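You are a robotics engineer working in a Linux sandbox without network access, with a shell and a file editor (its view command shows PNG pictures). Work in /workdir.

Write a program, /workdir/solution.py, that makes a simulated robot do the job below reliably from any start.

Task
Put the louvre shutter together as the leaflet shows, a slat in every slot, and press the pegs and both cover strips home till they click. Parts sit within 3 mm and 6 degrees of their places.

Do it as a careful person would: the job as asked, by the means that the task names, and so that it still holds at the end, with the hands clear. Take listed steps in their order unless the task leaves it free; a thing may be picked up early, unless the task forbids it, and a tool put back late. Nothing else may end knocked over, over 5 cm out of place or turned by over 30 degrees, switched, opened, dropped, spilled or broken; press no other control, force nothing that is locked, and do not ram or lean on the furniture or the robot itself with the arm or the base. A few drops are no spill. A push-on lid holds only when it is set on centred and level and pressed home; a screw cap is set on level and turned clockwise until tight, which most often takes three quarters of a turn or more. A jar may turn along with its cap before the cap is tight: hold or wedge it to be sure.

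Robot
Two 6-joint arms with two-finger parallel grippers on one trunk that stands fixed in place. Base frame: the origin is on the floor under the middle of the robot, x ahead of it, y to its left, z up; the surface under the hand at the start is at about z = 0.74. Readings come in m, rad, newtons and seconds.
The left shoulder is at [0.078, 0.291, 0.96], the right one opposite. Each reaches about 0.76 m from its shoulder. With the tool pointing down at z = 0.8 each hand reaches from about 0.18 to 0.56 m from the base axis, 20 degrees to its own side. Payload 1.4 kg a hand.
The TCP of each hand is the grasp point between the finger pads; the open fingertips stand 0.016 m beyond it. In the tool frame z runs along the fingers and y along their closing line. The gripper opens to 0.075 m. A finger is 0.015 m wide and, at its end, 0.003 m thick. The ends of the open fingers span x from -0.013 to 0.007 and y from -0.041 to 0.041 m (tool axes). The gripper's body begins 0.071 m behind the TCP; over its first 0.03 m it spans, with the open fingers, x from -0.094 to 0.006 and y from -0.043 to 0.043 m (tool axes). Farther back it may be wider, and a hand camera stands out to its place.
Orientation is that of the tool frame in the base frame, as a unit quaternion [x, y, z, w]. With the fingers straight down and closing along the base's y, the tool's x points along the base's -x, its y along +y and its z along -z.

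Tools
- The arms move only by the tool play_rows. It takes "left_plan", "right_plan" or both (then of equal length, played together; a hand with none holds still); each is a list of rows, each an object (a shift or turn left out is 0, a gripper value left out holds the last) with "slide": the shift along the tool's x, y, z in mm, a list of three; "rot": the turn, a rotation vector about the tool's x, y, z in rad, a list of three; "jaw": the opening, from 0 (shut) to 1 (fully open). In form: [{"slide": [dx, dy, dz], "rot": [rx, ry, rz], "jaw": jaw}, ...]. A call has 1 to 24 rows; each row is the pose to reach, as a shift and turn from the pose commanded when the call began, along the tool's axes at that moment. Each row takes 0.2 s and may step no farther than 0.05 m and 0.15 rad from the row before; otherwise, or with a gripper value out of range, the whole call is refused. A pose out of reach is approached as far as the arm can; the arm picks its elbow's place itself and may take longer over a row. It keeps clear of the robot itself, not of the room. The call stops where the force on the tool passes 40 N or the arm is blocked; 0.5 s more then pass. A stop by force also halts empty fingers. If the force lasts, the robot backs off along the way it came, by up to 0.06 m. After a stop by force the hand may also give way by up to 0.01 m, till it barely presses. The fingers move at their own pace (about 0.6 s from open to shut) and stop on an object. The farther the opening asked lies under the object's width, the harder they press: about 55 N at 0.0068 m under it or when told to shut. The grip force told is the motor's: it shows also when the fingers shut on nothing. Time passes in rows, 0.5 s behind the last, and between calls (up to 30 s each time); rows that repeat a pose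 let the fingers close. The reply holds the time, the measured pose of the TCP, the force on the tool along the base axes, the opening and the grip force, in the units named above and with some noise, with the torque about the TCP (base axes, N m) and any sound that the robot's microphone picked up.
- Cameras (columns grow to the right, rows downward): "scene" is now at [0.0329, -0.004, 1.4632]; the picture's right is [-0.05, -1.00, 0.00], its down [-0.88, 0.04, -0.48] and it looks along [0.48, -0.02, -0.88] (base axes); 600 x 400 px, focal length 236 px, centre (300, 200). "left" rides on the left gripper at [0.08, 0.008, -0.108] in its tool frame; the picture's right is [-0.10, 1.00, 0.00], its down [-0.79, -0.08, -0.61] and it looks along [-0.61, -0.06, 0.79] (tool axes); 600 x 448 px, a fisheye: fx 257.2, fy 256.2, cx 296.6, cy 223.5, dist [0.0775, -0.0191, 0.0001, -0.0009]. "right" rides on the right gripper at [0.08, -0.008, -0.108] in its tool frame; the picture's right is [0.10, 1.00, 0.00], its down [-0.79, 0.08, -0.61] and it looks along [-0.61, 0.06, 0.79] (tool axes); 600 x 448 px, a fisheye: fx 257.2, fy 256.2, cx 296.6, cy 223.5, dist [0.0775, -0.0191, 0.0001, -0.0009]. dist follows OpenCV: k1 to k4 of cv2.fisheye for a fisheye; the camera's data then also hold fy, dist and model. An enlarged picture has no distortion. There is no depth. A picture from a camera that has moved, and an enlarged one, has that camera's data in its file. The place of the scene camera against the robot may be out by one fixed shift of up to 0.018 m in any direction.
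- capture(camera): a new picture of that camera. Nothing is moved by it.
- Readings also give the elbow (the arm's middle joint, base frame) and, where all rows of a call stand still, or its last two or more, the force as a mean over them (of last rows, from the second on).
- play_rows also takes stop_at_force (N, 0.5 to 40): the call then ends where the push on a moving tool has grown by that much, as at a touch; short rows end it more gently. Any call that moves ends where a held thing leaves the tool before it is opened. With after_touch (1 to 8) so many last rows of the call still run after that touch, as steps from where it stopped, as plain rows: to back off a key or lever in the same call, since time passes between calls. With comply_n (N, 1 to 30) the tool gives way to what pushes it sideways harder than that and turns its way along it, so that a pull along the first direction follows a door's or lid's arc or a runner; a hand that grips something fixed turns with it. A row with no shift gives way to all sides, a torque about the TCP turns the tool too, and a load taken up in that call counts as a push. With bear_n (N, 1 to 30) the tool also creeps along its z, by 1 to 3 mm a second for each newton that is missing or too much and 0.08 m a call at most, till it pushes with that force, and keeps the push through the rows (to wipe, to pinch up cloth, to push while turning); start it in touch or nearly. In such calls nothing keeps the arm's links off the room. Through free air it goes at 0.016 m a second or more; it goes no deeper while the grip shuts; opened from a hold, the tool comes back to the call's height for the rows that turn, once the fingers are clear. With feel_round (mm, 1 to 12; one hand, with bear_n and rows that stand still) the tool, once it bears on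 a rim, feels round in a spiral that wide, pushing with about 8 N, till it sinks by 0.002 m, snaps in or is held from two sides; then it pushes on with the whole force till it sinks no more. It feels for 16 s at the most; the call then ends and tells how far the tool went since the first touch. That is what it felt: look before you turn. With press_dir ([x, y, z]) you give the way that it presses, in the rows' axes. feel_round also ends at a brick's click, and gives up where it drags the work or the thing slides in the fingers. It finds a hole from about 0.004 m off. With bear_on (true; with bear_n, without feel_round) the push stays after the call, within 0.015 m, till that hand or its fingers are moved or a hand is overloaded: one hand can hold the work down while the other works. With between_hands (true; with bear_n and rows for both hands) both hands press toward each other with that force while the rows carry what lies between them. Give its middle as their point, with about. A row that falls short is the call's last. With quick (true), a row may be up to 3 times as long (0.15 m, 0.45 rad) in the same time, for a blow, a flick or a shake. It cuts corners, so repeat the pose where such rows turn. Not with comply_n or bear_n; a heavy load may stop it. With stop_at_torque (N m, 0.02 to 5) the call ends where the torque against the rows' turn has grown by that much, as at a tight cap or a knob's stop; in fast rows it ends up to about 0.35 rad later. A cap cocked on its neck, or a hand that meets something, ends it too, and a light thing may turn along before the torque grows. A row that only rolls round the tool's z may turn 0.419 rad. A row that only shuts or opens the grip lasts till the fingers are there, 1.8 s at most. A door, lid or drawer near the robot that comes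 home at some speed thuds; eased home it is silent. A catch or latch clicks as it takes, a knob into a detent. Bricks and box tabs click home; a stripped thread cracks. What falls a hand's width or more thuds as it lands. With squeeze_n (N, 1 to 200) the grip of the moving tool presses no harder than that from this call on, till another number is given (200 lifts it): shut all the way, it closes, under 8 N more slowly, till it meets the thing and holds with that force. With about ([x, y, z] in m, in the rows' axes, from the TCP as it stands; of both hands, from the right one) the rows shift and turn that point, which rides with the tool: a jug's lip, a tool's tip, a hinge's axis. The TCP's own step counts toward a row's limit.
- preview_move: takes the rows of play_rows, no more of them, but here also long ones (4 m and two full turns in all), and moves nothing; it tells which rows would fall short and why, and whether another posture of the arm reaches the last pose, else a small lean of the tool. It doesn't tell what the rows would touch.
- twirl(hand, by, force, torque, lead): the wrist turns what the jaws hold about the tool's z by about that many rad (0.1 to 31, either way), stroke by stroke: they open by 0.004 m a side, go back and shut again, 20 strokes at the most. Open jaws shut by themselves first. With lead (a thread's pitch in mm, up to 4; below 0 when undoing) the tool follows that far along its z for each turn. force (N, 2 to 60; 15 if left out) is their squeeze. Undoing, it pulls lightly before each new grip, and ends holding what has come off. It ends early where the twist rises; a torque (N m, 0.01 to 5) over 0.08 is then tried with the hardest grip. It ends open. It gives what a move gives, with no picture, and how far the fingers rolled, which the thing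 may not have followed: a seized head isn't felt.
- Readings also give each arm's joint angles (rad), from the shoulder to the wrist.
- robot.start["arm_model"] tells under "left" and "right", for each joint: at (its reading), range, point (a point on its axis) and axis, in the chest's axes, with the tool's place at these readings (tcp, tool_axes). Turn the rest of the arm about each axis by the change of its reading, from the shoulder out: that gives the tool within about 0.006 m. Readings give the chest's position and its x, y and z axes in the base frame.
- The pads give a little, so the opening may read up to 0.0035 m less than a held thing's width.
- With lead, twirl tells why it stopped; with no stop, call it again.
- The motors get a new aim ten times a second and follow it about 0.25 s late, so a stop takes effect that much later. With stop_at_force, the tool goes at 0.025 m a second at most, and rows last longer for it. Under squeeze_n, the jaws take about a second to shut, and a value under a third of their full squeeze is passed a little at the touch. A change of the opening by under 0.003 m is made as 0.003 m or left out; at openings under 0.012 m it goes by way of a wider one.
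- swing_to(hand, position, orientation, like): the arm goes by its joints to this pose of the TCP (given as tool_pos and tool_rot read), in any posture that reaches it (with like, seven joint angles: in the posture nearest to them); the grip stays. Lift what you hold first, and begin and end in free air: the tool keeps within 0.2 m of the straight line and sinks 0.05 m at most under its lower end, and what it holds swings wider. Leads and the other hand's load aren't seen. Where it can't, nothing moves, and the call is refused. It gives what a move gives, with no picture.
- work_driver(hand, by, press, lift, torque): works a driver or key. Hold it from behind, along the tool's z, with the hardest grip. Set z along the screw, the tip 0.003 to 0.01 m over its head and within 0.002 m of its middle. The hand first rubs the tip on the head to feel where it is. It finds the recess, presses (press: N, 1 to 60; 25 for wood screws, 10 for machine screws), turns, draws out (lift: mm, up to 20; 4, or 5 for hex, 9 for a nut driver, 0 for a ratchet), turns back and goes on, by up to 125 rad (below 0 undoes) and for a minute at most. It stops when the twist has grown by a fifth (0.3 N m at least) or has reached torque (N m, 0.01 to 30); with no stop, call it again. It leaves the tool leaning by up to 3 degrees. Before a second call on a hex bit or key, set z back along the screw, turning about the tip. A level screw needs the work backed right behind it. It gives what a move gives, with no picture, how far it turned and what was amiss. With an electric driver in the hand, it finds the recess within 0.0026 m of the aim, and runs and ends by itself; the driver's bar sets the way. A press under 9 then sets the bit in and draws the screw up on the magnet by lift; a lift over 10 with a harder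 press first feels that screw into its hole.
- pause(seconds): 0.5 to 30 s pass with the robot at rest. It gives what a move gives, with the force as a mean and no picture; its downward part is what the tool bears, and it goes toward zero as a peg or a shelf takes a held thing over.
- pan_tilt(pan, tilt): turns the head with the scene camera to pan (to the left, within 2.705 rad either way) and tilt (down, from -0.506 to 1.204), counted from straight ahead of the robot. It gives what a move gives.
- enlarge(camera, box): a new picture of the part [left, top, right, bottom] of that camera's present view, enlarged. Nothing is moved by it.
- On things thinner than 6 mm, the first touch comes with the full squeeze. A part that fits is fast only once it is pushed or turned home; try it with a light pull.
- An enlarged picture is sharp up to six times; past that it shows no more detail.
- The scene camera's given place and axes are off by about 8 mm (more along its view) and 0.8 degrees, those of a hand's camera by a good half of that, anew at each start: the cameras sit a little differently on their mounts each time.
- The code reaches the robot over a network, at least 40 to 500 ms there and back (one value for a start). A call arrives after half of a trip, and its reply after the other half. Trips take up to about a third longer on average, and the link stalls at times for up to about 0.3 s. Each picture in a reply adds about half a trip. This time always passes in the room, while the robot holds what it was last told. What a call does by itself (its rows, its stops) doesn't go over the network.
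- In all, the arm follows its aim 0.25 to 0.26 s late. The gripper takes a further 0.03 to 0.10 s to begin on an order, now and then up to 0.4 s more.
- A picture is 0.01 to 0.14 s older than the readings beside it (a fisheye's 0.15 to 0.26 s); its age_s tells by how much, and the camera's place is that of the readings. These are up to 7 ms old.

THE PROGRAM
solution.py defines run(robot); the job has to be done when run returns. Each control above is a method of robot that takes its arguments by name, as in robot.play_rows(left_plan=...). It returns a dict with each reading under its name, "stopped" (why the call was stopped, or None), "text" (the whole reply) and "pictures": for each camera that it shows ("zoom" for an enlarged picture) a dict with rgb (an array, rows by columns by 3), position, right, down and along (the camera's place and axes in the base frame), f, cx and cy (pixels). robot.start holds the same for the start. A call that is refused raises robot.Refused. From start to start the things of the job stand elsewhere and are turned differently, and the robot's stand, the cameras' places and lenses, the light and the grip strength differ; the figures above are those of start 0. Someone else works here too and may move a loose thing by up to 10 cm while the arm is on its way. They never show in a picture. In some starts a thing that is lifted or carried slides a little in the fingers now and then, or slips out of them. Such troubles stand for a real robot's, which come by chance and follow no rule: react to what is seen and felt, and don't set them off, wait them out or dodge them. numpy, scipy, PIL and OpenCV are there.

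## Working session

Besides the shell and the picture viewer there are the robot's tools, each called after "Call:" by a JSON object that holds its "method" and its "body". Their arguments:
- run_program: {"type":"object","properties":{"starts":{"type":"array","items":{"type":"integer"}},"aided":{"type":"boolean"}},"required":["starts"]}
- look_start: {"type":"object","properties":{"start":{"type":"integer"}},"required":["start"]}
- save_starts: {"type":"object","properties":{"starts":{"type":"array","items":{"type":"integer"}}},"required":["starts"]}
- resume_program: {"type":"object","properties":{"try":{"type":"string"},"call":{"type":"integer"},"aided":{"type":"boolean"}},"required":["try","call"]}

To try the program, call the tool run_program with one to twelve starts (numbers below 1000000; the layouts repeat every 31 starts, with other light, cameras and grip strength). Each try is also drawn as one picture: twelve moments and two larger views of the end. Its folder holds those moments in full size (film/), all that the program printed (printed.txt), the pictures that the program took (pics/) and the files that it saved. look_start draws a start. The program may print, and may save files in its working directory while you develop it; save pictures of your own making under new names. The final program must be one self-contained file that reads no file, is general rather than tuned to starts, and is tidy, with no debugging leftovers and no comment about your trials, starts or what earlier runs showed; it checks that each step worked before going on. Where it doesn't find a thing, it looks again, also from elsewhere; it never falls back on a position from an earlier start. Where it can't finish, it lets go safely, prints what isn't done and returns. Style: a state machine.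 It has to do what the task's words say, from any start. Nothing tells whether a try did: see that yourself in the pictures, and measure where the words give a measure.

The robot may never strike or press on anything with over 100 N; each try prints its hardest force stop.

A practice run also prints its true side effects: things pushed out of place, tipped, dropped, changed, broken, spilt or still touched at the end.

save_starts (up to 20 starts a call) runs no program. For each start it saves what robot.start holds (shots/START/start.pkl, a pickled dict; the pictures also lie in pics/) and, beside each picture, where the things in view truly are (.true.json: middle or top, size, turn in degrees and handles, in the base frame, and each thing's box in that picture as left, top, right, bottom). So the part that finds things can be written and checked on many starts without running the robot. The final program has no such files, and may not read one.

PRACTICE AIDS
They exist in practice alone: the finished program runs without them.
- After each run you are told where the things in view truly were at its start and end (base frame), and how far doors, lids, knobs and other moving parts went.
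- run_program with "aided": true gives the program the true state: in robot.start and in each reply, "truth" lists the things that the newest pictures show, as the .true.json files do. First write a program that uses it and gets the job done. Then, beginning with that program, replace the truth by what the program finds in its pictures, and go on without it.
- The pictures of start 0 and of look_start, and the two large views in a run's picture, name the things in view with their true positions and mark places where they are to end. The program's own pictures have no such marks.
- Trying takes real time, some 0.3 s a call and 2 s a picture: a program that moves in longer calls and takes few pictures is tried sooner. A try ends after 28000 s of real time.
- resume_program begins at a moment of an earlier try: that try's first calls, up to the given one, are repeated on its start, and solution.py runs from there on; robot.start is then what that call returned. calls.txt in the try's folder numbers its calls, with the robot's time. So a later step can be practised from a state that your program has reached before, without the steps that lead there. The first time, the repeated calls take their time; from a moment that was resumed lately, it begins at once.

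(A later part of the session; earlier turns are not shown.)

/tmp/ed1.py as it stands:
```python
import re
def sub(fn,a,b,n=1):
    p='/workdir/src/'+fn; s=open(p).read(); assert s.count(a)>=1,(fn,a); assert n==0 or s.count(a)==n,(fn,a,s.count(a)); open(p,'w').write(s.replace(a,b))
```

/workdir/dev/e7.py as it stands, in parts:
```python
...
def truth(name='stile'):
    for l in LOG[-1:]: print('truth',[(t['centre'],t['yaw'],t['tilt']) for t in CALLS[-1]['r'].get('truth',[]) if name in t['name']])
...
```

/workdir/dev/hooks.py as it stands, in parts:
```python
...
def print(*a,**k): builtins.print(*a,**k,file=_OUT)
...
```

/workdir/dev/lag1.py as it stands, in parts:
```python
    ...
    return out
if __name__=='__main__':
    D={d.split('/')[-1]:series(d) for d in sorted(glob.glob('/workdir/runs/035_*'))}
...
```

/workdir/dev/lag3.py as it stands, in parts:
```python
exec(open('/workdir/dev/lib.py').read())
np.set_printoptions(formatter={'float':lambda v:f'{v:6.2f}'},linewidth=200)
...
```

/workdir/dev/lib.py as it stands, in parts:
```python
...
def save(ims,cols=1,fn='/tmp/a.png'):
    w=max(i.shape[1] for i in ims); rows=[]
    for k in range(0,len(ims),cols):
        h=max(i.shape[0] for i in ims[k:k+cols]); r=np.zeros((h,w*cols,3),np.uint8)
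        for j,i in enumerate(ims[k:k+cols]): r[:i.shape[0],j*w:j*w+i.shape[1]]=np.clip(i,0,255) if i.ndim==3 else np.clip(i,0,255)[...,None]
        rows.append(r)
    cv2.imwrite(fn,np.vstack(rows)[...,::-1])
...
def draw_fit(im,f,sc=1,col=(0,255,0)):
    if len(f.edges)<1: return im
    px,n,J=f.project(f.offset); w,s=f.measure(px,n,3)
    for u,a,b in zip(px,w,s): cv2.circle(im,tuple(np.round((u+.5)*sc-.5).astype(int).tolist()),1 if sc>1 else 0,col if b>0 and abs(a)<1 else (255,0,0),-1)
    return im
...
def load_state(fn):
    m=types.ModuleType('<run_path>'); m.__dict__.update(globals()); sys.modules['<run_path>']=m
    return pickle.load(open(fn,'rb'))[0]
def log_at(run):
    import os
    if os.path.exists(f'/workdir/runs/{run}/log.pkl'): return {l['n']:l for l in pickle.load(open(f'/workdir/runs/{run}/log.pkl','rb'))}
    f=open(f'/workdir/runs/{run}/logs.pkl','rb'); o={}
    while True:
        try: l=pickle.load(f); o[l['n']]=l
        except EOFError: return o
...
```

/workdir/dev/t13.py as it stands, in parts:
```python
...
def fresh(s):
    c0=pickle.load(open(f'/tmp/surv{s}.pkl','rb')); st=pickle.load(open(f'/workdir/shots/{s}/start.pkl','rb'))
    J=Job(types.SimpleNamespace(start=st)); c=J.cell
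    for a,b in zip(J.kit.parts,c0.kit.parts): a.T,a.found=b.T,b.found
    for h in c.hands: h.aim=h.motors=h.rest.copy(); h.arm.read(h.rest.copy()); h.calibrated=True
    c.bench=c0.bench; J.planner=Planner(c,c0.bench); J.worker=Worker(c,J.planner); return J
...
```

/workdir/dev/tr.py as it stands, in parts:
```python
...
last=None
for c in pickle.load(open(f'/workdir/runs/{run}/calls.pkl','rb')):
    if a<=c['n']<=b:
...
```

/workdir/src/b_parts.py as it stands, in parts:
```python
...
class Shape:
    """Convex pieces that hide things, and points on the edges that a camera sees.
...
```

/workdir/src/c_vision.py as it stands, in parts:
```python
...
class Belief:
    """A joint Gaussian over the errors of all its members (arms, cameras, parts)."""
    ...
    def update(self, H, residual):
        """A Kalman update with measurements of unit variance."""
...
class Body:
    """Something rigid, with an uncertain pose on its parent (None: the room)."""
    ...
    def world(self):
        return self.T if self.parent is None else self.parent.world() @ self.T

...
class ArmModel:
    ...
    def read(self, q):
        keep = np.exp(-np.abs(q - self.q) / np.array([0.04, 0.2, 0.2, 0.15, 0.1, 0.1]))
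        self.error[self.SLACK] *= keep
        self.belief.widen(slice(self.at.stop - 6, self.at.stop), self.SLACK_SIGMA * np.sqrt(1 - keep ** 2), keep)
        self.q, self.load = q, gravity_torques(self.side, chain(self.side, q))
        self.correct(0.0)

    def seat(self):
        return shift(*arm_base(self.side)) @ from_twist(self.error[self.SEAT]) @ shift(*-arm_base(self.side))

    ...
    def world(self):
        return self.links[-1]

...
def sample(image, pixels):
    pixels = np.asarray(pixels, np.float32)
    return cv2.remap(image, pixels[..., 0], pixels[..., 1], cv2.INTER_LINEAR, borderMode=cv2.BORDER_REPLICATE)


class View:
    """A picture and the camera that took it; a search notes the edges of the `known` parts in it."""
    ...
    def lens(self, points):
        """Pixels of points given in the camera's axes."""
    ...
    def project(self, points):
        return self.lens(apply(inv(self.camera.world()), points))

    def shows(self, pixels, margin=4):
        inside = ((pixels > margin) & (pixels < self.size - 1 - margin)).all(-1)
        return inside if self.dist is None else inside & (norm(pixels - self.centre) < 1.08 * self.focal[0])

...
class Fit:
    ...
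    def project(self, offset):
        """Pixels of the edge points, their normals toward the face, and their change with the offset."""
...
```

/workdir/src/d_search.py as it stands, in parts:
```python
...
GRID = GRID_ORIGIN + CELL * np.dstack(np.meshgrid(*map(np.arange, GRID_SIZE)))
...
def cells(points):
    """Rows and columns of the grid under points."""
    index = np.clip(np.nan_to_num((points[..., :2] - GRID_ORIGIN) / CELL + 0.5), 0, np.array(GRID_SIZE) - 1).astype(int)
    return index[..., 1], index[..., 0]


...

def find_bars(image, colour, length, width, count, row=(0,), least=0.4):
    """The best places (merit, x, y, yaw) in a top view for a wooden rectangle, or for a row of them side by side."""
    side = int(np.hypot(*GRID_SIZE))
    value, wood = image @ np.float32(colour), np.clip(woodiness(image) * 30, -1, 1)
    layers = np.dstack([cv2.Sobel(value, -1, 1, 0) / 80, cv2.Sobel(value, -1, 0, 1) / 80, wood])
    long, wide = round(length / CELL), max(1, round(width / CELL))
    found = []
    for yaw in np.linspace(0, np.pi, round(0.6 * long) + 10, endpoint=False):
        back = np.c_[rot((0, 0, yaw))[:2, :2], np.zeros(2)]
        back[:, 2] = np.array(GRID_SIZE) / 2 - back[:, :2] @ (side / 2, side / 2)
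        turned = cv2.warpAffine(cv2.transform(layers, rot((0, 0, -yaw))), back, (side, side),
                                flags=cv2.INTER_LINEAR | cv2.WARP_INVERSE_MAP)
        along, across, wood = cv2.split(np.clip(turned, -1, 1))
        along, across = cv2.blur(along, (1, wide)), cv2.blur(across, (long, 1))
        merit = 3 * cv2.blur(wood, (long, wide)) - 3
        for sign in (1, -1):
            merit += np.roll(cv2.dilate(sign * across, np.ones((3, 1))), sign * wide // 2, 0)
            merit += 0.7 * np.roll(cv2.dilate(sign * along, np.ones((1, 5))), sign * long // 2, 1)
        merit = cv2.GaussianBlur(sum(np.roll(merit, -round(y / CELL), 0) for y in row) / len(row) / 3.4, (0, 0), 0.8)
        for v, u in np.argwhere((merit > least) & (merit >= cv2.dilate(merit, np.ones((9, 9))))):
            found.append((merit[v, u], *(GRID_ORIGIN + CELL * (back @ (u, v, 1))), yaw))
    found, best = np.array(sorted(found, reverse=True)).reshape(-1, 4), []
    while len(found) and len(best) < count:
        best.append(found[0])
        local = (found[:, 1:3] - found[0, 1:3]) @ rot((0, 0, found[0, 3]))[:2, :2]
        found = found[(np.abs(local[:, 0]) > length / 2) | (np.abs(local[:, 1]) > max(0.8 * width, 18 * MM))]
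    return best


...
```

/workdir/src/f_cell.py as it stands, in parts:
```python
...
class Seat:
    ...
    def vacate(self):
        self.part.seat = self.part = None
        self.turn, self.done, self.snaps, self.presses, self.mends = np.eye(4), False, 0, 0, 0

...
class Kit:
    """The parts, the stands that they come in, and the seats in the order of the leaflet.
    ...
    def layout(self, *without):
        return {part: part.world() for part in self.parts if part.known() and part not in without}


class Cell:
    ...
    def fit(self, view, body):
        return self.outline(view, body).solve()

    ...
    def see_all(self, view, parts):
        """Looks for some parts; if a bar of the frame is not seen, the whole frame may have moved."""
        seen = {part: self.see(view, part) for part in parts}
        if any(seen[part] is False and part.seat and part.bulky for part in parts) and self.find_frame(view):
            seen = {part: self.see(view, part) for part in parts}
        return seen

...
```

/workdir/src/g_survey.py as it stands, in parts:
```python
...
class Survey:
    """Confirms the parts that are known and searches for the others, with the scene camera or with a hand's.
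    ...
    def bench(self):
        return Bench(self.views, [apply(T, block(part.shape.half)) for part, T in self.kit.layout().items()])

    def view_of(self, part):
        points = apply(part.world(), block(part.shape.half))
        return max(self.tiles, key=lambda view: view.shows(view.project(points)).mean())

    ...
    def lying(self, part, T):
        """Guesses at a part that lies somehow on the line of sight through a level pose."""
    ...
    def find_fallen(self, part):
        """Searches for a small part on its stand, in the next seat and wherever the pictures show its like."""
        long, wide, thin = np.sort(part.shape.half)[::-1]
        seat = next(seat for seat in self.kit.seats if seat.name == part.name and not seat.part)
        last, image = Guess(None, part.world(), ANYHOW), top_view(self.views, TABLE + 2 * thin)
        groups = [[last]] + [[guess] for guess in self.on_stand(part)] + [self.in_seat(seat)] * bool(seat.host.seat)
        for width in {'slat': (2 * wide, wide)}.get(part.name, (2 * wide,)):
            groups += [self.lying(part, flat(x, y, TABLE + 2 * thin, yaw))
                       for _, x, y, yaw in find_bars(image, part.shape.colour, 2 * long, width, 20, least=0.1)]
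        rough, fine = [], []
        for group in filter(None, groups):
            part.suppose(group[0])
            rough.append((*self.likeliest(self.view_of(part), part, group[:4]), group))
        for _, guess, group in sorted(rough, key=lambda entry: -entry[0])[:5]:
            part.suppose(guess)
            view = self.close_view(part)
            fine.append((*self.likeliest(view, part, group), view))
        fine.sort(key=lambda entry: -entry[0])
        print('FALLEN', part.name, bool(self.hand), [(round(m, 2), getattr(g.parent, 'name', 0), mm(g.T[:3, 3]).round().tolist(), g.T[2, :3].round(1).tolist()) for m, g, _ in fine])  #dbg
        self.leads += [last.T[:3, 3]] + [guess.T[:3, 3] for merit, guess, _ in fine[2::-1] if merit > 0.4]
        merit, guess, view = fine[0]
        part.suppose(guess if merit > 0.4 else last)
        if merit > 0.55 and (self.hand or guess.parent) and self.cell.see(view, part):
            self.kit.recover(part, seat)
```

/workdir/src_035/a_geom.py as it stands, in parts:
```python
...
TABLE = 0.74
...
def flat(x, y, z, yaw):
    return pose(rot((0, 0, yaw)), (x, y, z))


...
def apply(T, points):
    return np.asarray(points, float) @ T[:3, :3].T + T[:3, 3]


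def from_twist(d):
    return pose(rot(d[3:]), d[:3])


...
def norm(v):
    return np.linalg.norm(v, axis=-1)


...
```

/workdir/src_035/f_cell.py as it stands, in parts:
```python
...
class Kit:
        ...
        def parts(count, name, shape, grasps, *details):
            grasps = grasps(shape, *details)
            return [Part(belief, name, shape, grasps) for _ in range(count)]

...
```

```bash
cd /workdir && cat > dev/fall.py <<'EOF'
exec(open('/workdir/dev/lib.py').read())
def mm(v): return np.round(np.asarray(v)*1e3,1)
def patch(j):
    k=j.kit; fresh=Kit(Belief())
    for a,b in zip(k.parts,fresh.parts):
        a.__dict__.pop('grasps',None); a.ways=b.ways; a.astray=getattr(a,'astray',False)
        if a.name=='lost': a.name=b.name; a.lost=True
    k.stocks={n:(k.parts[fresh.parts.index(s)],p) for n,(s,p) in fresh.stocks.items()}
    if not hasattr(k,'frame'): k.frame=Body(j.cell.belief,np.eye(4),np.zeros(6),k.stiles[0],Shape(np.zeros(3)))
    for h in j.cell.hands: h.lessons=getattr(h,'lessons',9); h.view.known=None
if __name__=='__main__':
  ims=[]
  for fn in sys.argv[1:]:
    run,n=fn.split(':'); n=int(n)
    m=types.ModuleType('<run_path>'); m.__dict__.update(globals()); sys.modules['<run_path>']=m
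    try: j,part,views,truth=pickle.load(open(f'/workdir/runs/{run}/drop_{n}.pkl','rb'))
    except Exception as e: print(fn,'unreadable',e); continue
    patch(j); c=j.cell; L=log_at(run); calls=pickle.load(open(f'/workdir/runs/{run}/calls.pkl','rb'))
    sc=[k for k in sorted(L) if k<n and L[k]['cam']=='scene'][-4:]
    hn=[k for k in sorted(L) if k<n and L[k]['cam']!='scene'][-1]
    print('==',fn,part.name,mm(part.world()[:3,3]),sc,hn)
    for v in views: v.known=None
    S=Survey.__new__(Survey); S.cell,S.kit,S.hand,S.leads=c,j.kit,None,[]
    S.tiles=[View(L[k]['pic'],c.head) for k in sc[1:3]]; S.views=S.tiles+[View(L[sc[0]]['pic'],c.head)]
    S.close_view=lambda p:views[0] if views[0].shows(views[0].project(p.world()[:3,3]),20) else S.view_of(p)
    t=time.time(); S.find_fallen(part); print(' scene',round(time.time()-t),'s found',part.found,mm(part.world()[:3,3]))
    known=[T[:3,3] for p,T in j.kit.layout(part).items()]
    for tr in (truth[0] or []):
        P=np.array(tr.get('middle') or tr.get('top'))
        if part.name in tr['name'] and 'rack' not in tr['name'] and 'holder' not in tr['name'] and min(norm((P-k)[:2]) for k in known)>.009: print('  truth',tr['name'],mm(P),tr.get('size'),tr.get('turn'))
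    ims.append(draw_fit(views[0].rgb.astype(np.uint8).copy(),c.fit(views[0],part)))
    if len(views)>1:
        h=[h for h in c.hands if h.camera is views[1].camera][0]; h.arm.read([x for x in calls if x['n']<hn][-1]['q'][h.name])
        part.found=False
        if part.seat: part.seat.vacate()
        S.hand=h; S.views=S.tiles=[views[1]]; S.close_view=lambda p:views[1]; c.see_all(views[1],[p for p in j.kit.layout() if p.shape.pieces])
        t=time.time(); S.find_fallen(part); print(' hand',round(time.time()-t),'s found',part.found,part.astray,mm(part.world()[:3,3]),part.world()[2,:3].round(2))
        ims.append(draw_fit(views[1].rgb.astype(np.uint8).copy(),c.fit(views[1],part)))
    else: ims.append(np.zeros((10,10,3)))
  save(ims,4 if len(ims)>4 else 2,f'/tmp/f{sys.argv[1].replace(":","_")}.png')
EOF
nproc; (python3 dev/fall.py 035_start0:345 035_start12:686 035_start18:792 034_start13:615 > /tmp/o1 2>&1 & python3 dev/fall.py 034_start1:552 034_start6:742 034_start19:535 034_start16:421 > /tmp/o2 2>&1 & python3 dev/fall.py 032_start0:552 034_start12:387 034_start16:678 034_start15:304 > /tmp/o3 2>&1; wait); cut -c1-420 /tmp/o1 /tmp/o2 /tmp/o3
```

```text
2
== 035_start0:345 peg [ 286.9 -190.2  764.2] [337, 338, 339, 340] 343
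FALLEN peg False [(np.float64(0.89), 0, [672.0, -3.0, 744.0], [-1.0, 0.0, 0.0]), (np.float64(0.88), 0, [281.0, -182.0, 777.0], [-1.0, 0.0, 0.0]), (np.float64(0.86), 0, [720.0, -27.0, 744.0], [-1.0, 0.0, 0.0]), (np.float64(0.86), 0, [717.0, -49.0, 744.0], [1.0, 0.0, 0.0]), (np.float64(0.86), 0, [672.0, 104.0, 744.0], [-1.0, 0.0, 0.0])]
 scene 26 s found False [671.8  -2.8 744. ]
Traceback (most recent call last):
  File "/workdir/dev/fall.py", line 30, in <module>
    if part.name in tr['name'] and 'rack' not in tr['name'] and 'holder' not in tr['name'] and min(norm((P-k)[:2]) for k in known)>.009: print('  truth',tr['name'],mm(P),tr.get('size'),tr.get('turn'))
                                                                                               ~~~^^^^^^^^^^^^^^^^^^^^^^^^^^^^^^^^
  File "/workdir/dev/fall.py", line 30, in <genexpr>
    if part.name in tr['name'] and 'rack' not in tr['name'] and 'holder' not in tr['name'] and min(norm((P-k)[:2]) for k in known)>.009: print('  truth',tr['name'],mm(P),tr.get('size'),tr.get('turn'))
                                                                                                         ~^~
TypeError: unsupported operand type(s) for -: 'NoneType' and 'float'
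== 034_start1:552 slat [385.1  46.5 775.1] [544, 545, 546, 547] 550
FALLEN slat False [(np.float64(0.9), 'stile', [386.0, 32.0, 757.0], [0.0, -0.6, 0.8]), (np.float64(0.81), 0, [356.0, 35.0, 776.0], [0.0, 1.0, 0.0]), (np.float64(0.79), 0, [346.0, 25.0, 796.0], [0.2, -0.6, 0.7]), (np.float64(0.75), 0, [385.0, 46.0, 775.0], [0.0, -0.6, 0.8]), (np.float64(0.57), 0, [371.0, -86.0, 788.0], [-0.2, -0.9, 0.4])]
 scene 45 s found True [385.9  32.9 757.9]
Traceback (most recent call last):
  File "/workdir/dev/fall.py", line 30, in <module>
    if part.name in tr['name'] and 'rack' not in tr['name'] and 'holder' not in tr['name'] and min(norm((P-k)[:2]) for k in known)>.009: print('  truth',tr['name'],mm(P),tr.get('size'),tr.get('turn'))
                                                                                               ~~~^^^^^^^^^^^^^^^^^^^^^^^^^^^^^^^^
  File "/workdir/dev/fall.py", line 30, in <genexpr>
    if part.name in tr['name'] and 'rack' not in tr['name'] and 'holder' not in tr['name'] and min(norm((P-k)[:2]) for k in known)>.009: print('  truth',tr['name'],mm(P),tr.get('size'),tr.get('turn'))
                                                                                                         ~^~
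TypeError: unsupported operand type(s) for -: 'NoneType' and 'float'
032_start0:552 unreadable Move.__new__() missing 6 required positional arguments: 'cost', 'skill', 'hand', 'part', 'grasp', and 'target'
== 034_start12:387 peg [ 405.4 -214.8  765.3] [379, 380, 381, 382] 385
FALLEN peg False [(np.float64(0.84), 'peg holder', [405.0, -215.0, 766.0], [0.0, -0.0, 1.0]), (np.float64(0.84), 0, [833.0, 161.0, 744.0], [-1.0, 0.0, 0.0]), (np.float64(0.83), 0, [835.0, -668.0, 744.0], [-1.0, 0.0, 0.0]), (np.float64(0.81), 0, [405.0, -215.0, 765.0], [-0.0, -0.0, 1.0]), (np.float64(0.8), 0, [473.0, 189.0, 789.0], [1.0, 0.0, 0.0])]
 scene 21 s found True [ 404.3 -214.6  765.1]
Traceback (most recent call last):
  File "/workdir/dev/fall.py", line 30, in <module>
    if part.name in tr['name'] and 'rack' not in tr['name'] and 'holder' not in tr['name'] and min(norm((P-k)[:2]) for k in known)>.009: print('  truth',tr['name'],mm(P),tr.get('size'),tr.get('turn'))
                                                                                               ~~~^^^^^^^^^^^^^^^^^^^^^^^^^^^^^^^^
  File "/workdir/dev/fall.py", line 30, in <genexpr>
    if part.name in tr['name'] and 'rack' not in tr['name'] and 'holder' not in tr['name'] and min(norm((P-k)[:2]) for k in known)>.009: print('  truth',tr['name'],mm(P),tr.get('size'),tr.get('turn'))
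                                                                                                         ~^~
TypeError: unsupported operand type(s) for -: 'NoneType' and 'float'
```

```bash
cd /workdir && python3 - <<'EOF'
exec(open('/workdir/dev/lib.py').read())
m=types.ModuleType('<run_path>'); m.__dict__.update(globals()); sys.modules['<run_path>']=m
ims=[]
for run,n in (('035_start0',345),('034_start13',615),('034_start6',742)):
    j,part,views,truth=pickle.load(open(f'/workdir/runs/{run}/drop_{n}.pkl','rb'))
    ims+=[v.rgb for v in views]; print(part.name,truth[0][:3])
L=log_at('035_start0'); ims+=[L[338]['pic']['rgb'],L[339]['pic']['rgb']]
save(ims,2)
EOF
```

```text
peg [{'name': 'slotted stile', 'centre': [0.291, -0.06, 0.756], 'size': [0.31, 0.036, 0.032], 'yaw': 90.0, 'tilt': 0, 'foot_top_z': [0.74, 0.772]}, {'name': 'slotted stile', 'centre': [0.447, -0.06, 0.756], 'size': [0.31, 0.036, 0.032], 'yaw': 90.0, 'tilt': 0, 'foot_top_z': [0.74, 0.772]}, {'name': 'tenoned rail', 'centre': [0.368, -0.197, 0.756], 'size': [0.036, 0.172, 0.032], 'yaw': -90.0, 'tilt': 0, 'foot_top_z': [0.74, 0.772]}]
slat [{'name': 'slotted stile', 'centre': [0.373, -0.154, 0.756], 'size': [0.31, 0.036, 0.032], 'yaw': 112.0, 'tilt': 0, 'foot_top_z': [0.74, 0.772]}, {'name': 'slotted stile', 'centre': [0.519, -0.096, 0.756], 'size': [0.31, 0.036, 0.032], 'yaw': 112.0, 'tilt': 0, 'foot_top_z': [0.74, 0.772]}, {'name': 'tenoned rail', 'centre': [0.395, 0.002, 0.756], 'size': [0.036, 0.172, 0.032], 'yaw': -68.0, 'tilt': 0, 'foot_top_z': [0.74, 0.772]}]
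strip [{'name': 'slotted stile', 'centre': [0.313, -0.132, 0.756], 'size': [0.31, 0.036, 0.032], 'yaw': 107.0, 'tilt': 0, 'foot_top_z': [0.74, 0.772]}, {'name': 'slotted stile', 'centre': [0.463, -0.085, 0.756], 'size': [0.31, 0.036, 0.032], 'yaw': 108.0, 'tilt': 0, 'foot_top_z': [0.74, 0.772]}, {'name': 'tenoned rail', 'centre': [0.429, -0.239, 0.756], 'size': [0.036, 0.172, 0.032], 'yaw': -73.0, 'tilt': 0, 'foot_top_z': [0.74, 0.772]}]
```

View /tmp/a.png

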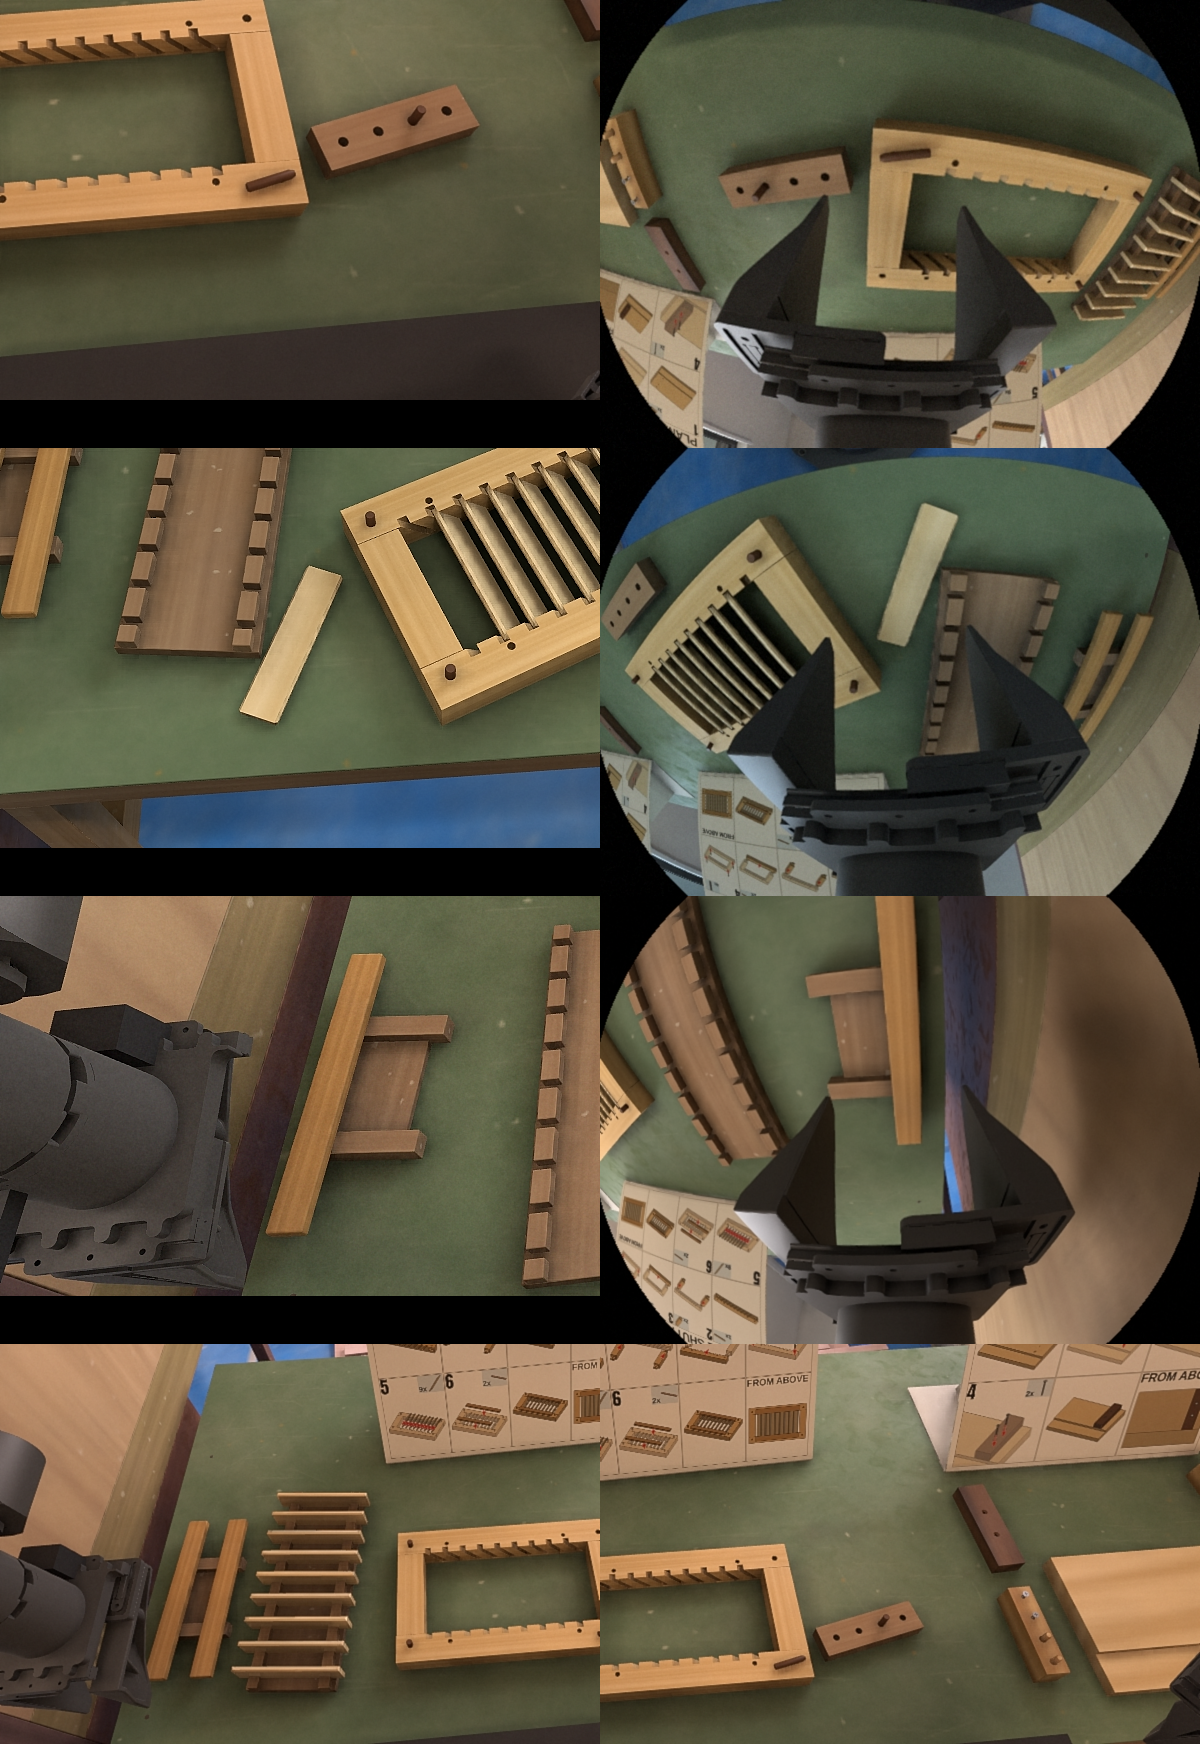

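```bash
cd /workdir && cat > /tmp/e.py <<'EOF'
exec(open('/tmp/ed1.py').read())
sub('d_search.py','row=(0,), least=0.4):','row=(0,), least=0.4, reach=2.0):')
sub('d_search.py','''    found, best = np.array(sorted(found, reverse=True)).reshape(-1, 4), []
''','''    found, best = np.array(sorted(found, reverse=True)).reshape(-1, 4), []
    found = found[norm(found[:, 1:3] * (1, 0.6)) < reach]
''')
G='g_survey.py'
sub(G,'''            groups += [self.lying(part, flat(x, y, TABLE + 2 * thin, yaw))
                       for _, x, y, yaw in find_bars(image, part.shape.colour, 2 * long, width, 20, least=0.1)]
''','''            found = find_bars(image, part.shape.colour, 2 * long, width, 16, least=0.1, reach=0.65)
            groups += [self.lying(part, flat(x, y, TABLE + 2 * thin, yaw)) for _, x, y, yaw in found]
''')
sub(G,"[(round(m, 2), getattr","[(round(float(m), 2), getattr")
EOF
python3 /tmp/e.py; sed -i "s/tr.get('middle') or tr.get('top')/tr['centre']/; s/tr.get('size'),tr.get('turn')/tr.get('yaw'),tr.get('tilt')/" dev/fall.py
(python3 dev/fall.py 035_start0:345 035_start12:686 035_start18:792 034_start13:615 034_start12:387 > /tmp/o1 2>&1 & python3 dev/fall.py 034_start1:552 034_start6:742 034_start19:535 034_start16:421 034_start16:678 > /tmp/o2 2>&1 ; wait); cut -c1-420 /tmp/o1 /tmp/o2
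```

```text
== 035_start0:345 peg [ 286.9 -190.2  764.2] [337, 338, 339, 340] 343
FALLEN peg False [(0.88, 0, [281.0, -182.0, 777.0], [-1.0, 0.0, 0.0]), (0.85, 0, [461.0, 195.0, 789.0], [1.0, 0.0, 0.0]), (0.78, 0, [287.0, -190.0, 764.0], [-0.0, -0.0, 1.0]), (0.75, 0, [409.0, -524.0, 744.0], [-1.0, 0.0, 0.0]), (0.72, 0, [312.0, -233.0, 752.0], [-0.9, 0.0, 0.4])]
 scene 15 s found False [ 280.7 -181.8  777. ]
  truth walnut peg [ 292. -188.  776.] 12.0 90
  truth walnut peg [443.  77. 764.] -148.0 1
FALLEN peg True [(0.88, 0, [571.0, -260.0, 752.0], [0.9, 0.0, 0.4]), (0.88, 0, [472.0, -627.0, 744.0], [-1.0, 0.0, 0.0]), (0.88, 0, [433.0, -652.0, 744.0], [-1.0, 0.0, 0.0]), (0.87, 0, [492.0, -665.0, 752.0], [-0.9, 0.0, 0.4]), (0.87, 0, [404.0, -680.0, 744.0], [-1.0, 0.0, 0.0])]
 hand 20 s found True True [ 570.3 -259.1  746.3] [0.83 0.11 0.54]
== 035_start12:686 strip [432.5 -77.1 780.9] [678, 679, 680, 681] 684
FALLEN strip False [(0.73, 'stile', [432.0, -77.0, 777.0], [0.0, 0.0, 1.0]), (0.72, 0, [432.0, -72.0, 785.0], [0.0, 0.6, 0.8]), (0.71, 0, [469.0, 160.0, 793.0], [0.1, -0.6, 0.8]), (0.7, 0, [432.0, -77.0, 781.0], [0.0, 0.0, 1.0]), (0.68, 0, [496.0, 246.0, 793.0], [0.1, -0.6, 0.8])]
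 scene 22 s found True [432.3 -77.1 778.7]
FALLEN strip True [(0.74, 0, [293.0, -577.0, 745.0], [0.0, 0.0, 1.0]), (0.69, 0, [494.0, -484.0, 752.0], [0.0, 0.6, 0.8]), (0.65, 0, [254.0, -600.0, 768.0], [-0.1, -0.6, 0.8]), (0.63, 0, [383.0, -418.0, 752.0], [0.0, 0.6, 0.8]), (0.63, 0, [249.0, -374.0, 752.0], [0.0, 0.6, 0.8])]
 hand 35 s found True True [ 292.5 -576.7  743.9] [ 0.04 -0.    1.  ]
== 035_start18:792 slat [510.1  11.5 756.9] [788, 789, 790, 791] 786
FALLEN slat False [(0.82, 'stile', [509.0, 12.0, 757.0], [-0.0, -0.6, 0.8]), (0.79, 0, [468.0, -461.0, 765.0], [-0.2, -0.9, 0.4]), (0.76, 0, [479.0, 1.0, 776.0], [0.0, 1.0, 0.0]), (0.73, 0, [510.0, 12.0, 757.0], [-0.0, -0.6, 0.8]), (0.65, 0, [521.0, 20.0, 791.0], [0.2, -0.6, 0.7])]
 scene 49 s found True [509.2  11.5 757.1]
  truth louvre slat [505.  11. 757.] 120.0 41
== 034_start13:615 slat [393.6  71.9 829.6] [607, 608, 609, 610] 613
FALLEN slat False [(0.78, 0, [393.0, 89.0, 749.0], [0.0, -0.9, 0.4]), (0.77, 0, [390.0, 84.0, 749.0], [0.0, -0.9, 0.4]), (0.65, 0, [597.0, 179.0, 779.0], [0.0, -0.6, 0.8]), (0.56, 0, [533.0, 187.0, 779.0], [0.0, -0.6, 0.8]), (0.54, 0, [459.0, 191.0, 794.0], [-0.2, -0.6, 0.7])]
 scene 55 s found False [393.1  89.3 749. ]
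  truth louvre slat [375.  96. 743.] -113.0 90
  truth louvre slat [418. -56. 757.] 112.0 41
  truth louvre slat [428. -79. 757.] 112.0 41
  truth louvre slat [ 437. -102.  757.] 112.0 41
  truth louvre slat [ 447. -125.  757.] -68.0 41
  truth louvre slat [ 456. -148.  757.] -68.0 41
  truth louvre slat [ 464. -172.  757.] -68.0 41
  truth louvre slat [ 475. -195.  757.] 112.0 41
  truth louvre slat [ 484. -218.  757.] 112.0 41
FALLEN slat True [(0.79, 0, [197.0, -248.0, 770.0], [0.2, -0.6, 0.7]), (0.79, 0, [180.0, -171.0, 765.0], [-0.2, 0.9, 0.4]), (0.74, 0, [362.0, 523.0, 765.0], [-0.2, -0.9, 0.4]), (0.73, 0, [343.0, 376.0, 749.0], [0.0, -0.9, 0.4]), (0.67, 0, [343.0, 374.0, 749.0], [0.0, -0.9, 0.4])]
 hand 41 s found True True [ 200.3 -247.   771.2] [ 0.17 -0.64  0.75]
== 034_start12:387 peg [ 405.4 -214.8  765.3] [379, 380, 381, 382] 385
FALLEN peg False [(0.84, 'peg holder', [405.0, -215.0, 766.0], [0.0, -0.0, 1.0]), (0.81, 0, [405.0, -215.0, 765.0], [-0.0, -0.0, 1.0]), (0.8, 0, [487.0, 230.0, 769.0], [-1.0, 0.0, 0.0]), (0.8, 0, [473.0, 189.0, 789.0], [1.0, 0.0, 0.0]), (0.8, 0, [404.0, 217.0, 796.0], [-0.9, 0.0, 0.4])]
 scene 13 s found True [ 404.3 -214.6  765.1]
  truth walnut peg [506. 108. 764.] 152.0 1
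  truth walnut peg [ 394. -216.  765.] 97.0 0
  truth walnut peg [ 471. -202.  764.] -68.0 1
FALLEN peg True [(0.84, 0, [374.0, -568.0, 752.0], [-0.9, 0.0, 0.4]), (0.8, 0, [536.0, -299.0, 752.0], [-0.9, 0.0, 0.4]), (0.77, 0, [219.0, -442.0, 744.0], [-1.0, 0.0, 0.0]), (0.69, 0, [378.0, -523.0, 744.0], [-1.0, 0.0, 0.0]), (0.62, 0, [123.0, -523.0, 744.0], [1.0, 0.0, 0.0])]
 hand 12 s found True True [ 377.5 -564.6  745.4] [-0.73 -0.17  0.66]
== 034_start1:552 slat [385.1  46.5 775.1] [544, 545, 546, 547] 550
FALLEN slat False [(0.9, 'stile', [386.0, 32.0, 757.0], [0.0, -0.6, 0.8]), (0.81, 0, [356.0, 35.0, 776.0], [0.0, 1.0, 0.0]), (0.79, 0, [346.0, 25.0, 796.0], [0.2, -0.6, 0.7]), (0.75, 0, [385.0, 46.0, 775.0], [0.0, -0.6, 0.8]), (0.57, 0, [371.0, -86.0, 788.0], [-0.2, -0.9, 0.4])]
 scene 44 s found True [385.9  32.9 757.9]
  truth louvre slat [ 394. -188.  757.] -90.0 41
FALLEN slat True [(0.86, 0, [239.0, 230.0, 779.0], [0.0, 0.6, 0.8]), (0.83, 0, [239.0, 226.0, 779.0], [0.0, -0.6, 0.8]), (0.83, 0, [236.0, 262.0, 759.0], [-0.2, 1.0, 0.0]), (0.79, 0, [223.0, 270.0, 768.0], [0.0, 1.0, 0.0]), (0.79, 0, [285.0, 182.0, 779.0], [0.0, -0.6, 0.8])]
 hand 44 s found True True [242.9 226.8 781.2] [0.05 0.56 0.83]
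== 034_start6:742 strip [401.9 406.8 787.4] [734, 735, 736, 737] 740
FALLEN strip False [(0.87, 'strip rack', [402.0, 405.0, 761.0], [-0.0, -0.0, 1.0]), (0.87, 0, [397.0, 406.0, 767.0], [-0.1, 0.0, 1.0]), (0.73, 0, [365.0, 140.0, 776.0], [0.0, -0.6, 0.8]), (0.71, 0, [402.0, 407.0, 787.0], [0.0, 0.0, 1.0]), (0.4, 0, [364.0, 229.0, 770.0], [0.0, 0.0, 1.0])]
 scene 21 s found True [398.9 407.6 760.7]
FALLEN strip True [(0.8, 0, [349.0, -482.0, 761.0], [0.1, 0.0, 1.0]), (0.77, 0, [398.0, -471.0, 768.0], [-0.1, -0.6, 0.8]), (0.72, 0, [195.0, -88.0, 810.0], [0.1, -0.6, 0.8]), (0.69, 0, [413.0, -128.0, 802.0], [-0.1, -0.6, 0.8]), (0.65, 0, [309.0, -132.0, 789.0], [-0.1, 0.0, 1.0])]
 hand 29 s found True True [ 348.5 -482.   761.2] [0.15 0.04 0.99]
== 034_start19:535 slat [334.1  21.9 772.7] [527, 528, 529, 530] 533
FALLEN slat False [(0.92, 'stile', [338.0, 10.0, 758.0], [0.0, -0.6, 0.8]), (0.84, 0, [332.0, 14.0, 770.0], [-0.2, -0.6, 0.7]), (0.77, 0, [464.0, 368.0, 780.0], [0.0, 0.6, 0.8]), (0.72, 0, [446.0, 151.0, 794.0], [-0.2, 0.6, 0.7]), (0.67, 0, [391.0, 149.0, 779.0], [0.0, 0.6, 0.8])]
 scene 56 s found True [337.5  10.6 757.5]
  truth louvre slat [356.  20. 757.] 100.0 41
  truth louvre slat [358.  -5. 757.] 100.0 41
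  truth louvre slat [363. -30. 757.] 100.0 41
  truth louvre slat [368. -54. 757.] 100.0 41
  truth louvre slat [372. -79. 757.] 100.0 41
  truth louvre slat [ 376. -104.  757.] 100.0 41
  truth louvre slat [ 379. -128.  757.] -80.0 41
  truth louvre slat [ 384. -153.  757.] -80.0 41
  truth louvre slat [ 388. -178.  757.] -80.0 41
FALLEN slat True [(0.83, 0, [200.0, -265.0, 754.0], [0.0, -0.6, 0.8]), (0.8, 0, [190.0, -250.0, 765.0], [0.2, 0.9, 0.4]), (0.78, 'stile', [337.0, 16.0, 764.0], [-0.0, 0.6, 0.8]), (0.76, 0, [338.0, 10.0, 758.0], [0.0, -0.6, 0.8]), (0.75, 0, [229.0, -361.0, 754.0], [0.0, -0.6, 0.8])]
 hand 45 s found True True [ 197.9 -266.3  758.4] [-0.08 -0.61  0.79]
== 034_start16:421 slat [519.8 142.7 768.1] [417, 418, 419, 420] 415
FALLEN slat False [(0.79, 'slat rack', [520.0, 142.0, 768.0], [-0.0, 0.0, 1.0]), (0.79, 0, [579.0, 324.0, 775.0], [0.0, -0.9, 0.4]), (0.79, 0, [479.0, 335.0, 781.0], [0.2, 0.9, 0.4]), (0.77, 0, [520.0, 143.0, 768.0], [-0.0, 0.0, 1.0]), (0.77, 0, [517.0, 140.0, 781.0], [0.0, 0.0, 1.0])]
 scene 36 s found True [518.2 141.7 769.8]
  truth louvre slat [520. 146. 768.] -3.0 0
== 034_start16:678 strip [544.3 340.  789.1] [674, 675, 676, 677] 669
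FALLEN strip False [(0.89, 'strip rack', [540.0, 337.0, 761.0], [0.0, -0.0, 1.0]), (0.88, 0, [539.0, 338.0, 762.0], [0.0, 0.0, 1.0]), (0.8, 0, [522.0, 92.0, 777.0], [0.1, -0.6, 0.8]), (0.79, 0, [544.0, 340.0, 789.0], [0.0, 0.0, 1.0]), (0.57, 0, [532.0, -591.0, 745.0], [0.0, 0.0, 1.0])]
 scene 15 s found True [536.9 337.7 760.1]
```

```bash
cd /workdir && cat > dev/fall2.py <<'EOF'
import sys; ARG=sys.argv[1:]; sys.argv=['x']
__name__='x'; exec(open('/workdir/dev/fall.py').read()); __name__='__main__'
# colour statistics of known parts
for fn in ARG:
    run,n=fn.split(':'); n=int(n)
    m=types.ModuleType('<run_path>'); m.__dict__.update(globals()); sys.modules['<run_path>']=m
    j,part,views,truth=pickle.load(open(f'/workdir/runs/{run}/drop_{n}.pkl','rb'))
    patch(j); c=j.cell; L=log_at(run); calls=pickle.load(open(f'/workdir/runs/{run}/calls.pkl','rb'))
    sc=[k for k in sorted(L) if k<n and L[k]['cam']=='scene'][-4:]
    hn=[k for k in sorted(L) if k<n and L[k]['cam']!='scene'][-1]
    vs=[('tile',View(L[k]['pic'],c.head)) for k in sc[1:2]]+[('close',views[0])]
    if len(views)>1: vs.append(('hand',views[1]))
    print('==',fn)
    for tag,v in vs:
        if tag=='hand': h=[h for h in c.hands if h.camera is views[1].camera][0]; h.arm.read([x for x in calls if x['n']<hn][-1]['q'][h.name])
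        g=np.dstack([GRID,np.full(GRID.shape[:2],TABLE)])[::5,::5].reshape(-1,3); g=g[j.planner.bench.room[cells(g)]>0.02]; px=v.project(g); px=px[v.shows(px)]
        b=np.median(sample(v.rgb,px[None])[0],0); o=[]
        for name in ('peg','slat','strip','stile'):
            cols=[]
            for p in j.kit.layout():
                if p.name==name:
                    f=c.fit(v,p)
                    if f.score>.6 and f.count>25:
                        half=p.shape.half; P=f.edges[:,0]*np.where(half==half.max(),.9,.45)
                        cols.append(np.median(sample(v.rgb,v.lens(apply(f.start@from_twist(f.offset),P))[None])[0],0))
            if cols: r=np.median(cols,0)/b; o.append(f'{name} G{r[1]:.2f} R/G{r[0]/r[1]:.2f} B/G{r[2]/r[1]:.2f}')
        print('  ',tag,b.round(),'level',round(v.level*120),' | '.join(o))
EOF
python3 dev/fall2.py 035_start0:345 035_start12:686 035_start18:792 034_start13:615 034_start1:552 034_start6:742 034_start19:535 034_start16:421 034_start14:293 034_start15:304
```

```text
== 035_start0:345
   tile [93. 88. 58.] level 112 peg G0.61 R/G1.62 B/G0.87 | slat G0.77 R/G1.39 B/G0.86 | strip G1.17 R/G1.46 B/G0.83 | stile G1.67 R/G1.31 B/G0.95
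   close [94. 89. 63.] level 96 peg G0.38 R/G1.73 B/G0.75 | stile G1.68 R/G1.30 B/G0.88
   hand [73. 80. 57.] level 100 
== 035_start12:686
   tile [110. 106.  73.] level 112 peg G0.58 R/G1.55 B/G0.87 | slat G1.68 R/G1.16 B/G1.10 | strip G1.20 R/G1.38 B/G0.81 | stile G1.28 R/G1.30 B/G0.92
   close [116. 116.  82.] level 119 peg G0.61 R/G1.44 B/G1.01 | slat G1.68 R/G1.19 B/G1.07 | stile G1.20 R/G1.35 B/G0.89
   hand [125. 107.  75.] level 126 
== 035_start18:792
   tile [113. 111.  77.] level 122 peg G0.64 R/G1.54 B/G0.86 | slat G1.88 R/G1.14 B/G1.13 | strip G1.20 R/G1.39 B/G0.81 | stile G1.64 R/G1.27 B/G0.94
   close [121. 114.  80.] level 129 peg G0.58 R/G1.50 B/G0.97 | slat G1.91 R/G1.08 B/G1.10 | stile G1.60 R/G1.23 B/G0.93
== 034_start13:615
   tile [ 99. 105.  74.] level 111 peg G0.66 R/G1.53 B/G0.97 | slat G1.79 R/G1.21 B/G1.07 | strip G1.19 R/G1.44 B/G0.81 | stile G1.62 R/G1.31 B/G0.93
   close [100. 101.  71.] level 110 peg G0.68 R/G1.46 B/G1.02 | slat G1.95 R/G1.16 B/G1.08 | strip G1.24 R/G1.38 B/G0.81 | stile G1.65 R/G1.26 B/G0.91
   hand [66. 77. 59.] level 98 
== 034_start1:552
   tile [91. 90. 63.] level 106 peg G0.66 R/G1.55 B/G0.94 | slat G1.69 R/G1.19 B/G1.06 | strip G1.25 R/G1.41 B/G0.80 | stile G1.72 R/G1.28 B/G0.95
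   close [108.  96.  68.] level 104 peg G0.63 R/G1.37 B/G0.99 | slat G1.69 R/G1.07 B/G1.05 | stile G1.59 R/G1.17 B/G0.92
   hand [110. 107.  77.] level 127 
== 034_start6:742
   tile [97. 99. 70.] level 119 peg G0.66 R/G1.54 B/G0.97 | slat G1.83 R/G1.21 B/G1.08 | stile G1.41 R/G1.34 B/G0.91
   close [96. 99. 70.] level 101 
   hand [96. 98. 71.] level 102 
== 034_start19:535
   tile [102. 101.  69.] level 116 peg G0.65 R/G1.53 B/G0.95 | slat G1.61 R/G1.21 B/G1.07 | strip G1.11 R/G1.45 B/G0.80 | stile G1.55 R/G1.32 B/G0.93
   close [109. 102.  71.] level 108 peg G0.64 R/G1.47 B/G0.99 | slat G1.74 R/G1.14 B/G1.06 | stile G1.56 R/G1.24 B/G0.91
   hand [104. 109.  82.] level 114 
== 034_start16:421
   tile [93. 94. 62.] level 102 peg G0.68 R/G1.57 B/G0.91 | slat G0.81 R/G1.37 B/G0.89 | strip G1.24 R/G1.45 B/G0.82 | stile G1.72 R/G1.33 B/G0.93
   close [92. 91. 60.] level 98 peg G0.74 R/G1.49 B/G1.03 | slat G0.89 R/G1.32 B/G0.93 | strip G1.29 R/G1.42 B/G0.82 | stile G1.77 R/G1.31 B/G0.94
== 034_start14:293
   tile [91. 91. 62.] level 105 peg G0.69 R/G1.53 B/G0.98 | slat G0.79 R/G1.35 B/G0.88 | strip G1.23 R/G1.45 B/G0.82 | stile G1.77 R/G1.30 B/G0.95
   close [105. 108.  79.] level 110 peg G0.70 R/G1.49 B/G1.07 | stile G1.40 R/G1.33 B/G0.92
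   hand [93. 80. 53.] level 103 
== 034_start15:304
   tile [86. 84. 56.] level 93 peg G0.71 R/G1.52 B/G0.90 | slat G0.74 R/G1.32 B/G0.88 | strip G1.25 R/G1.41 B/G0.82 | stile G1.67 R/G1.29 B/G0.93
   close [93. 95. 67.] level 96 peg G0.60 R/G1.54 B/G1.02 | stile G1.20 R/G1.37 B/G0.87
   hand [82. 82. 64.] level 95 
```

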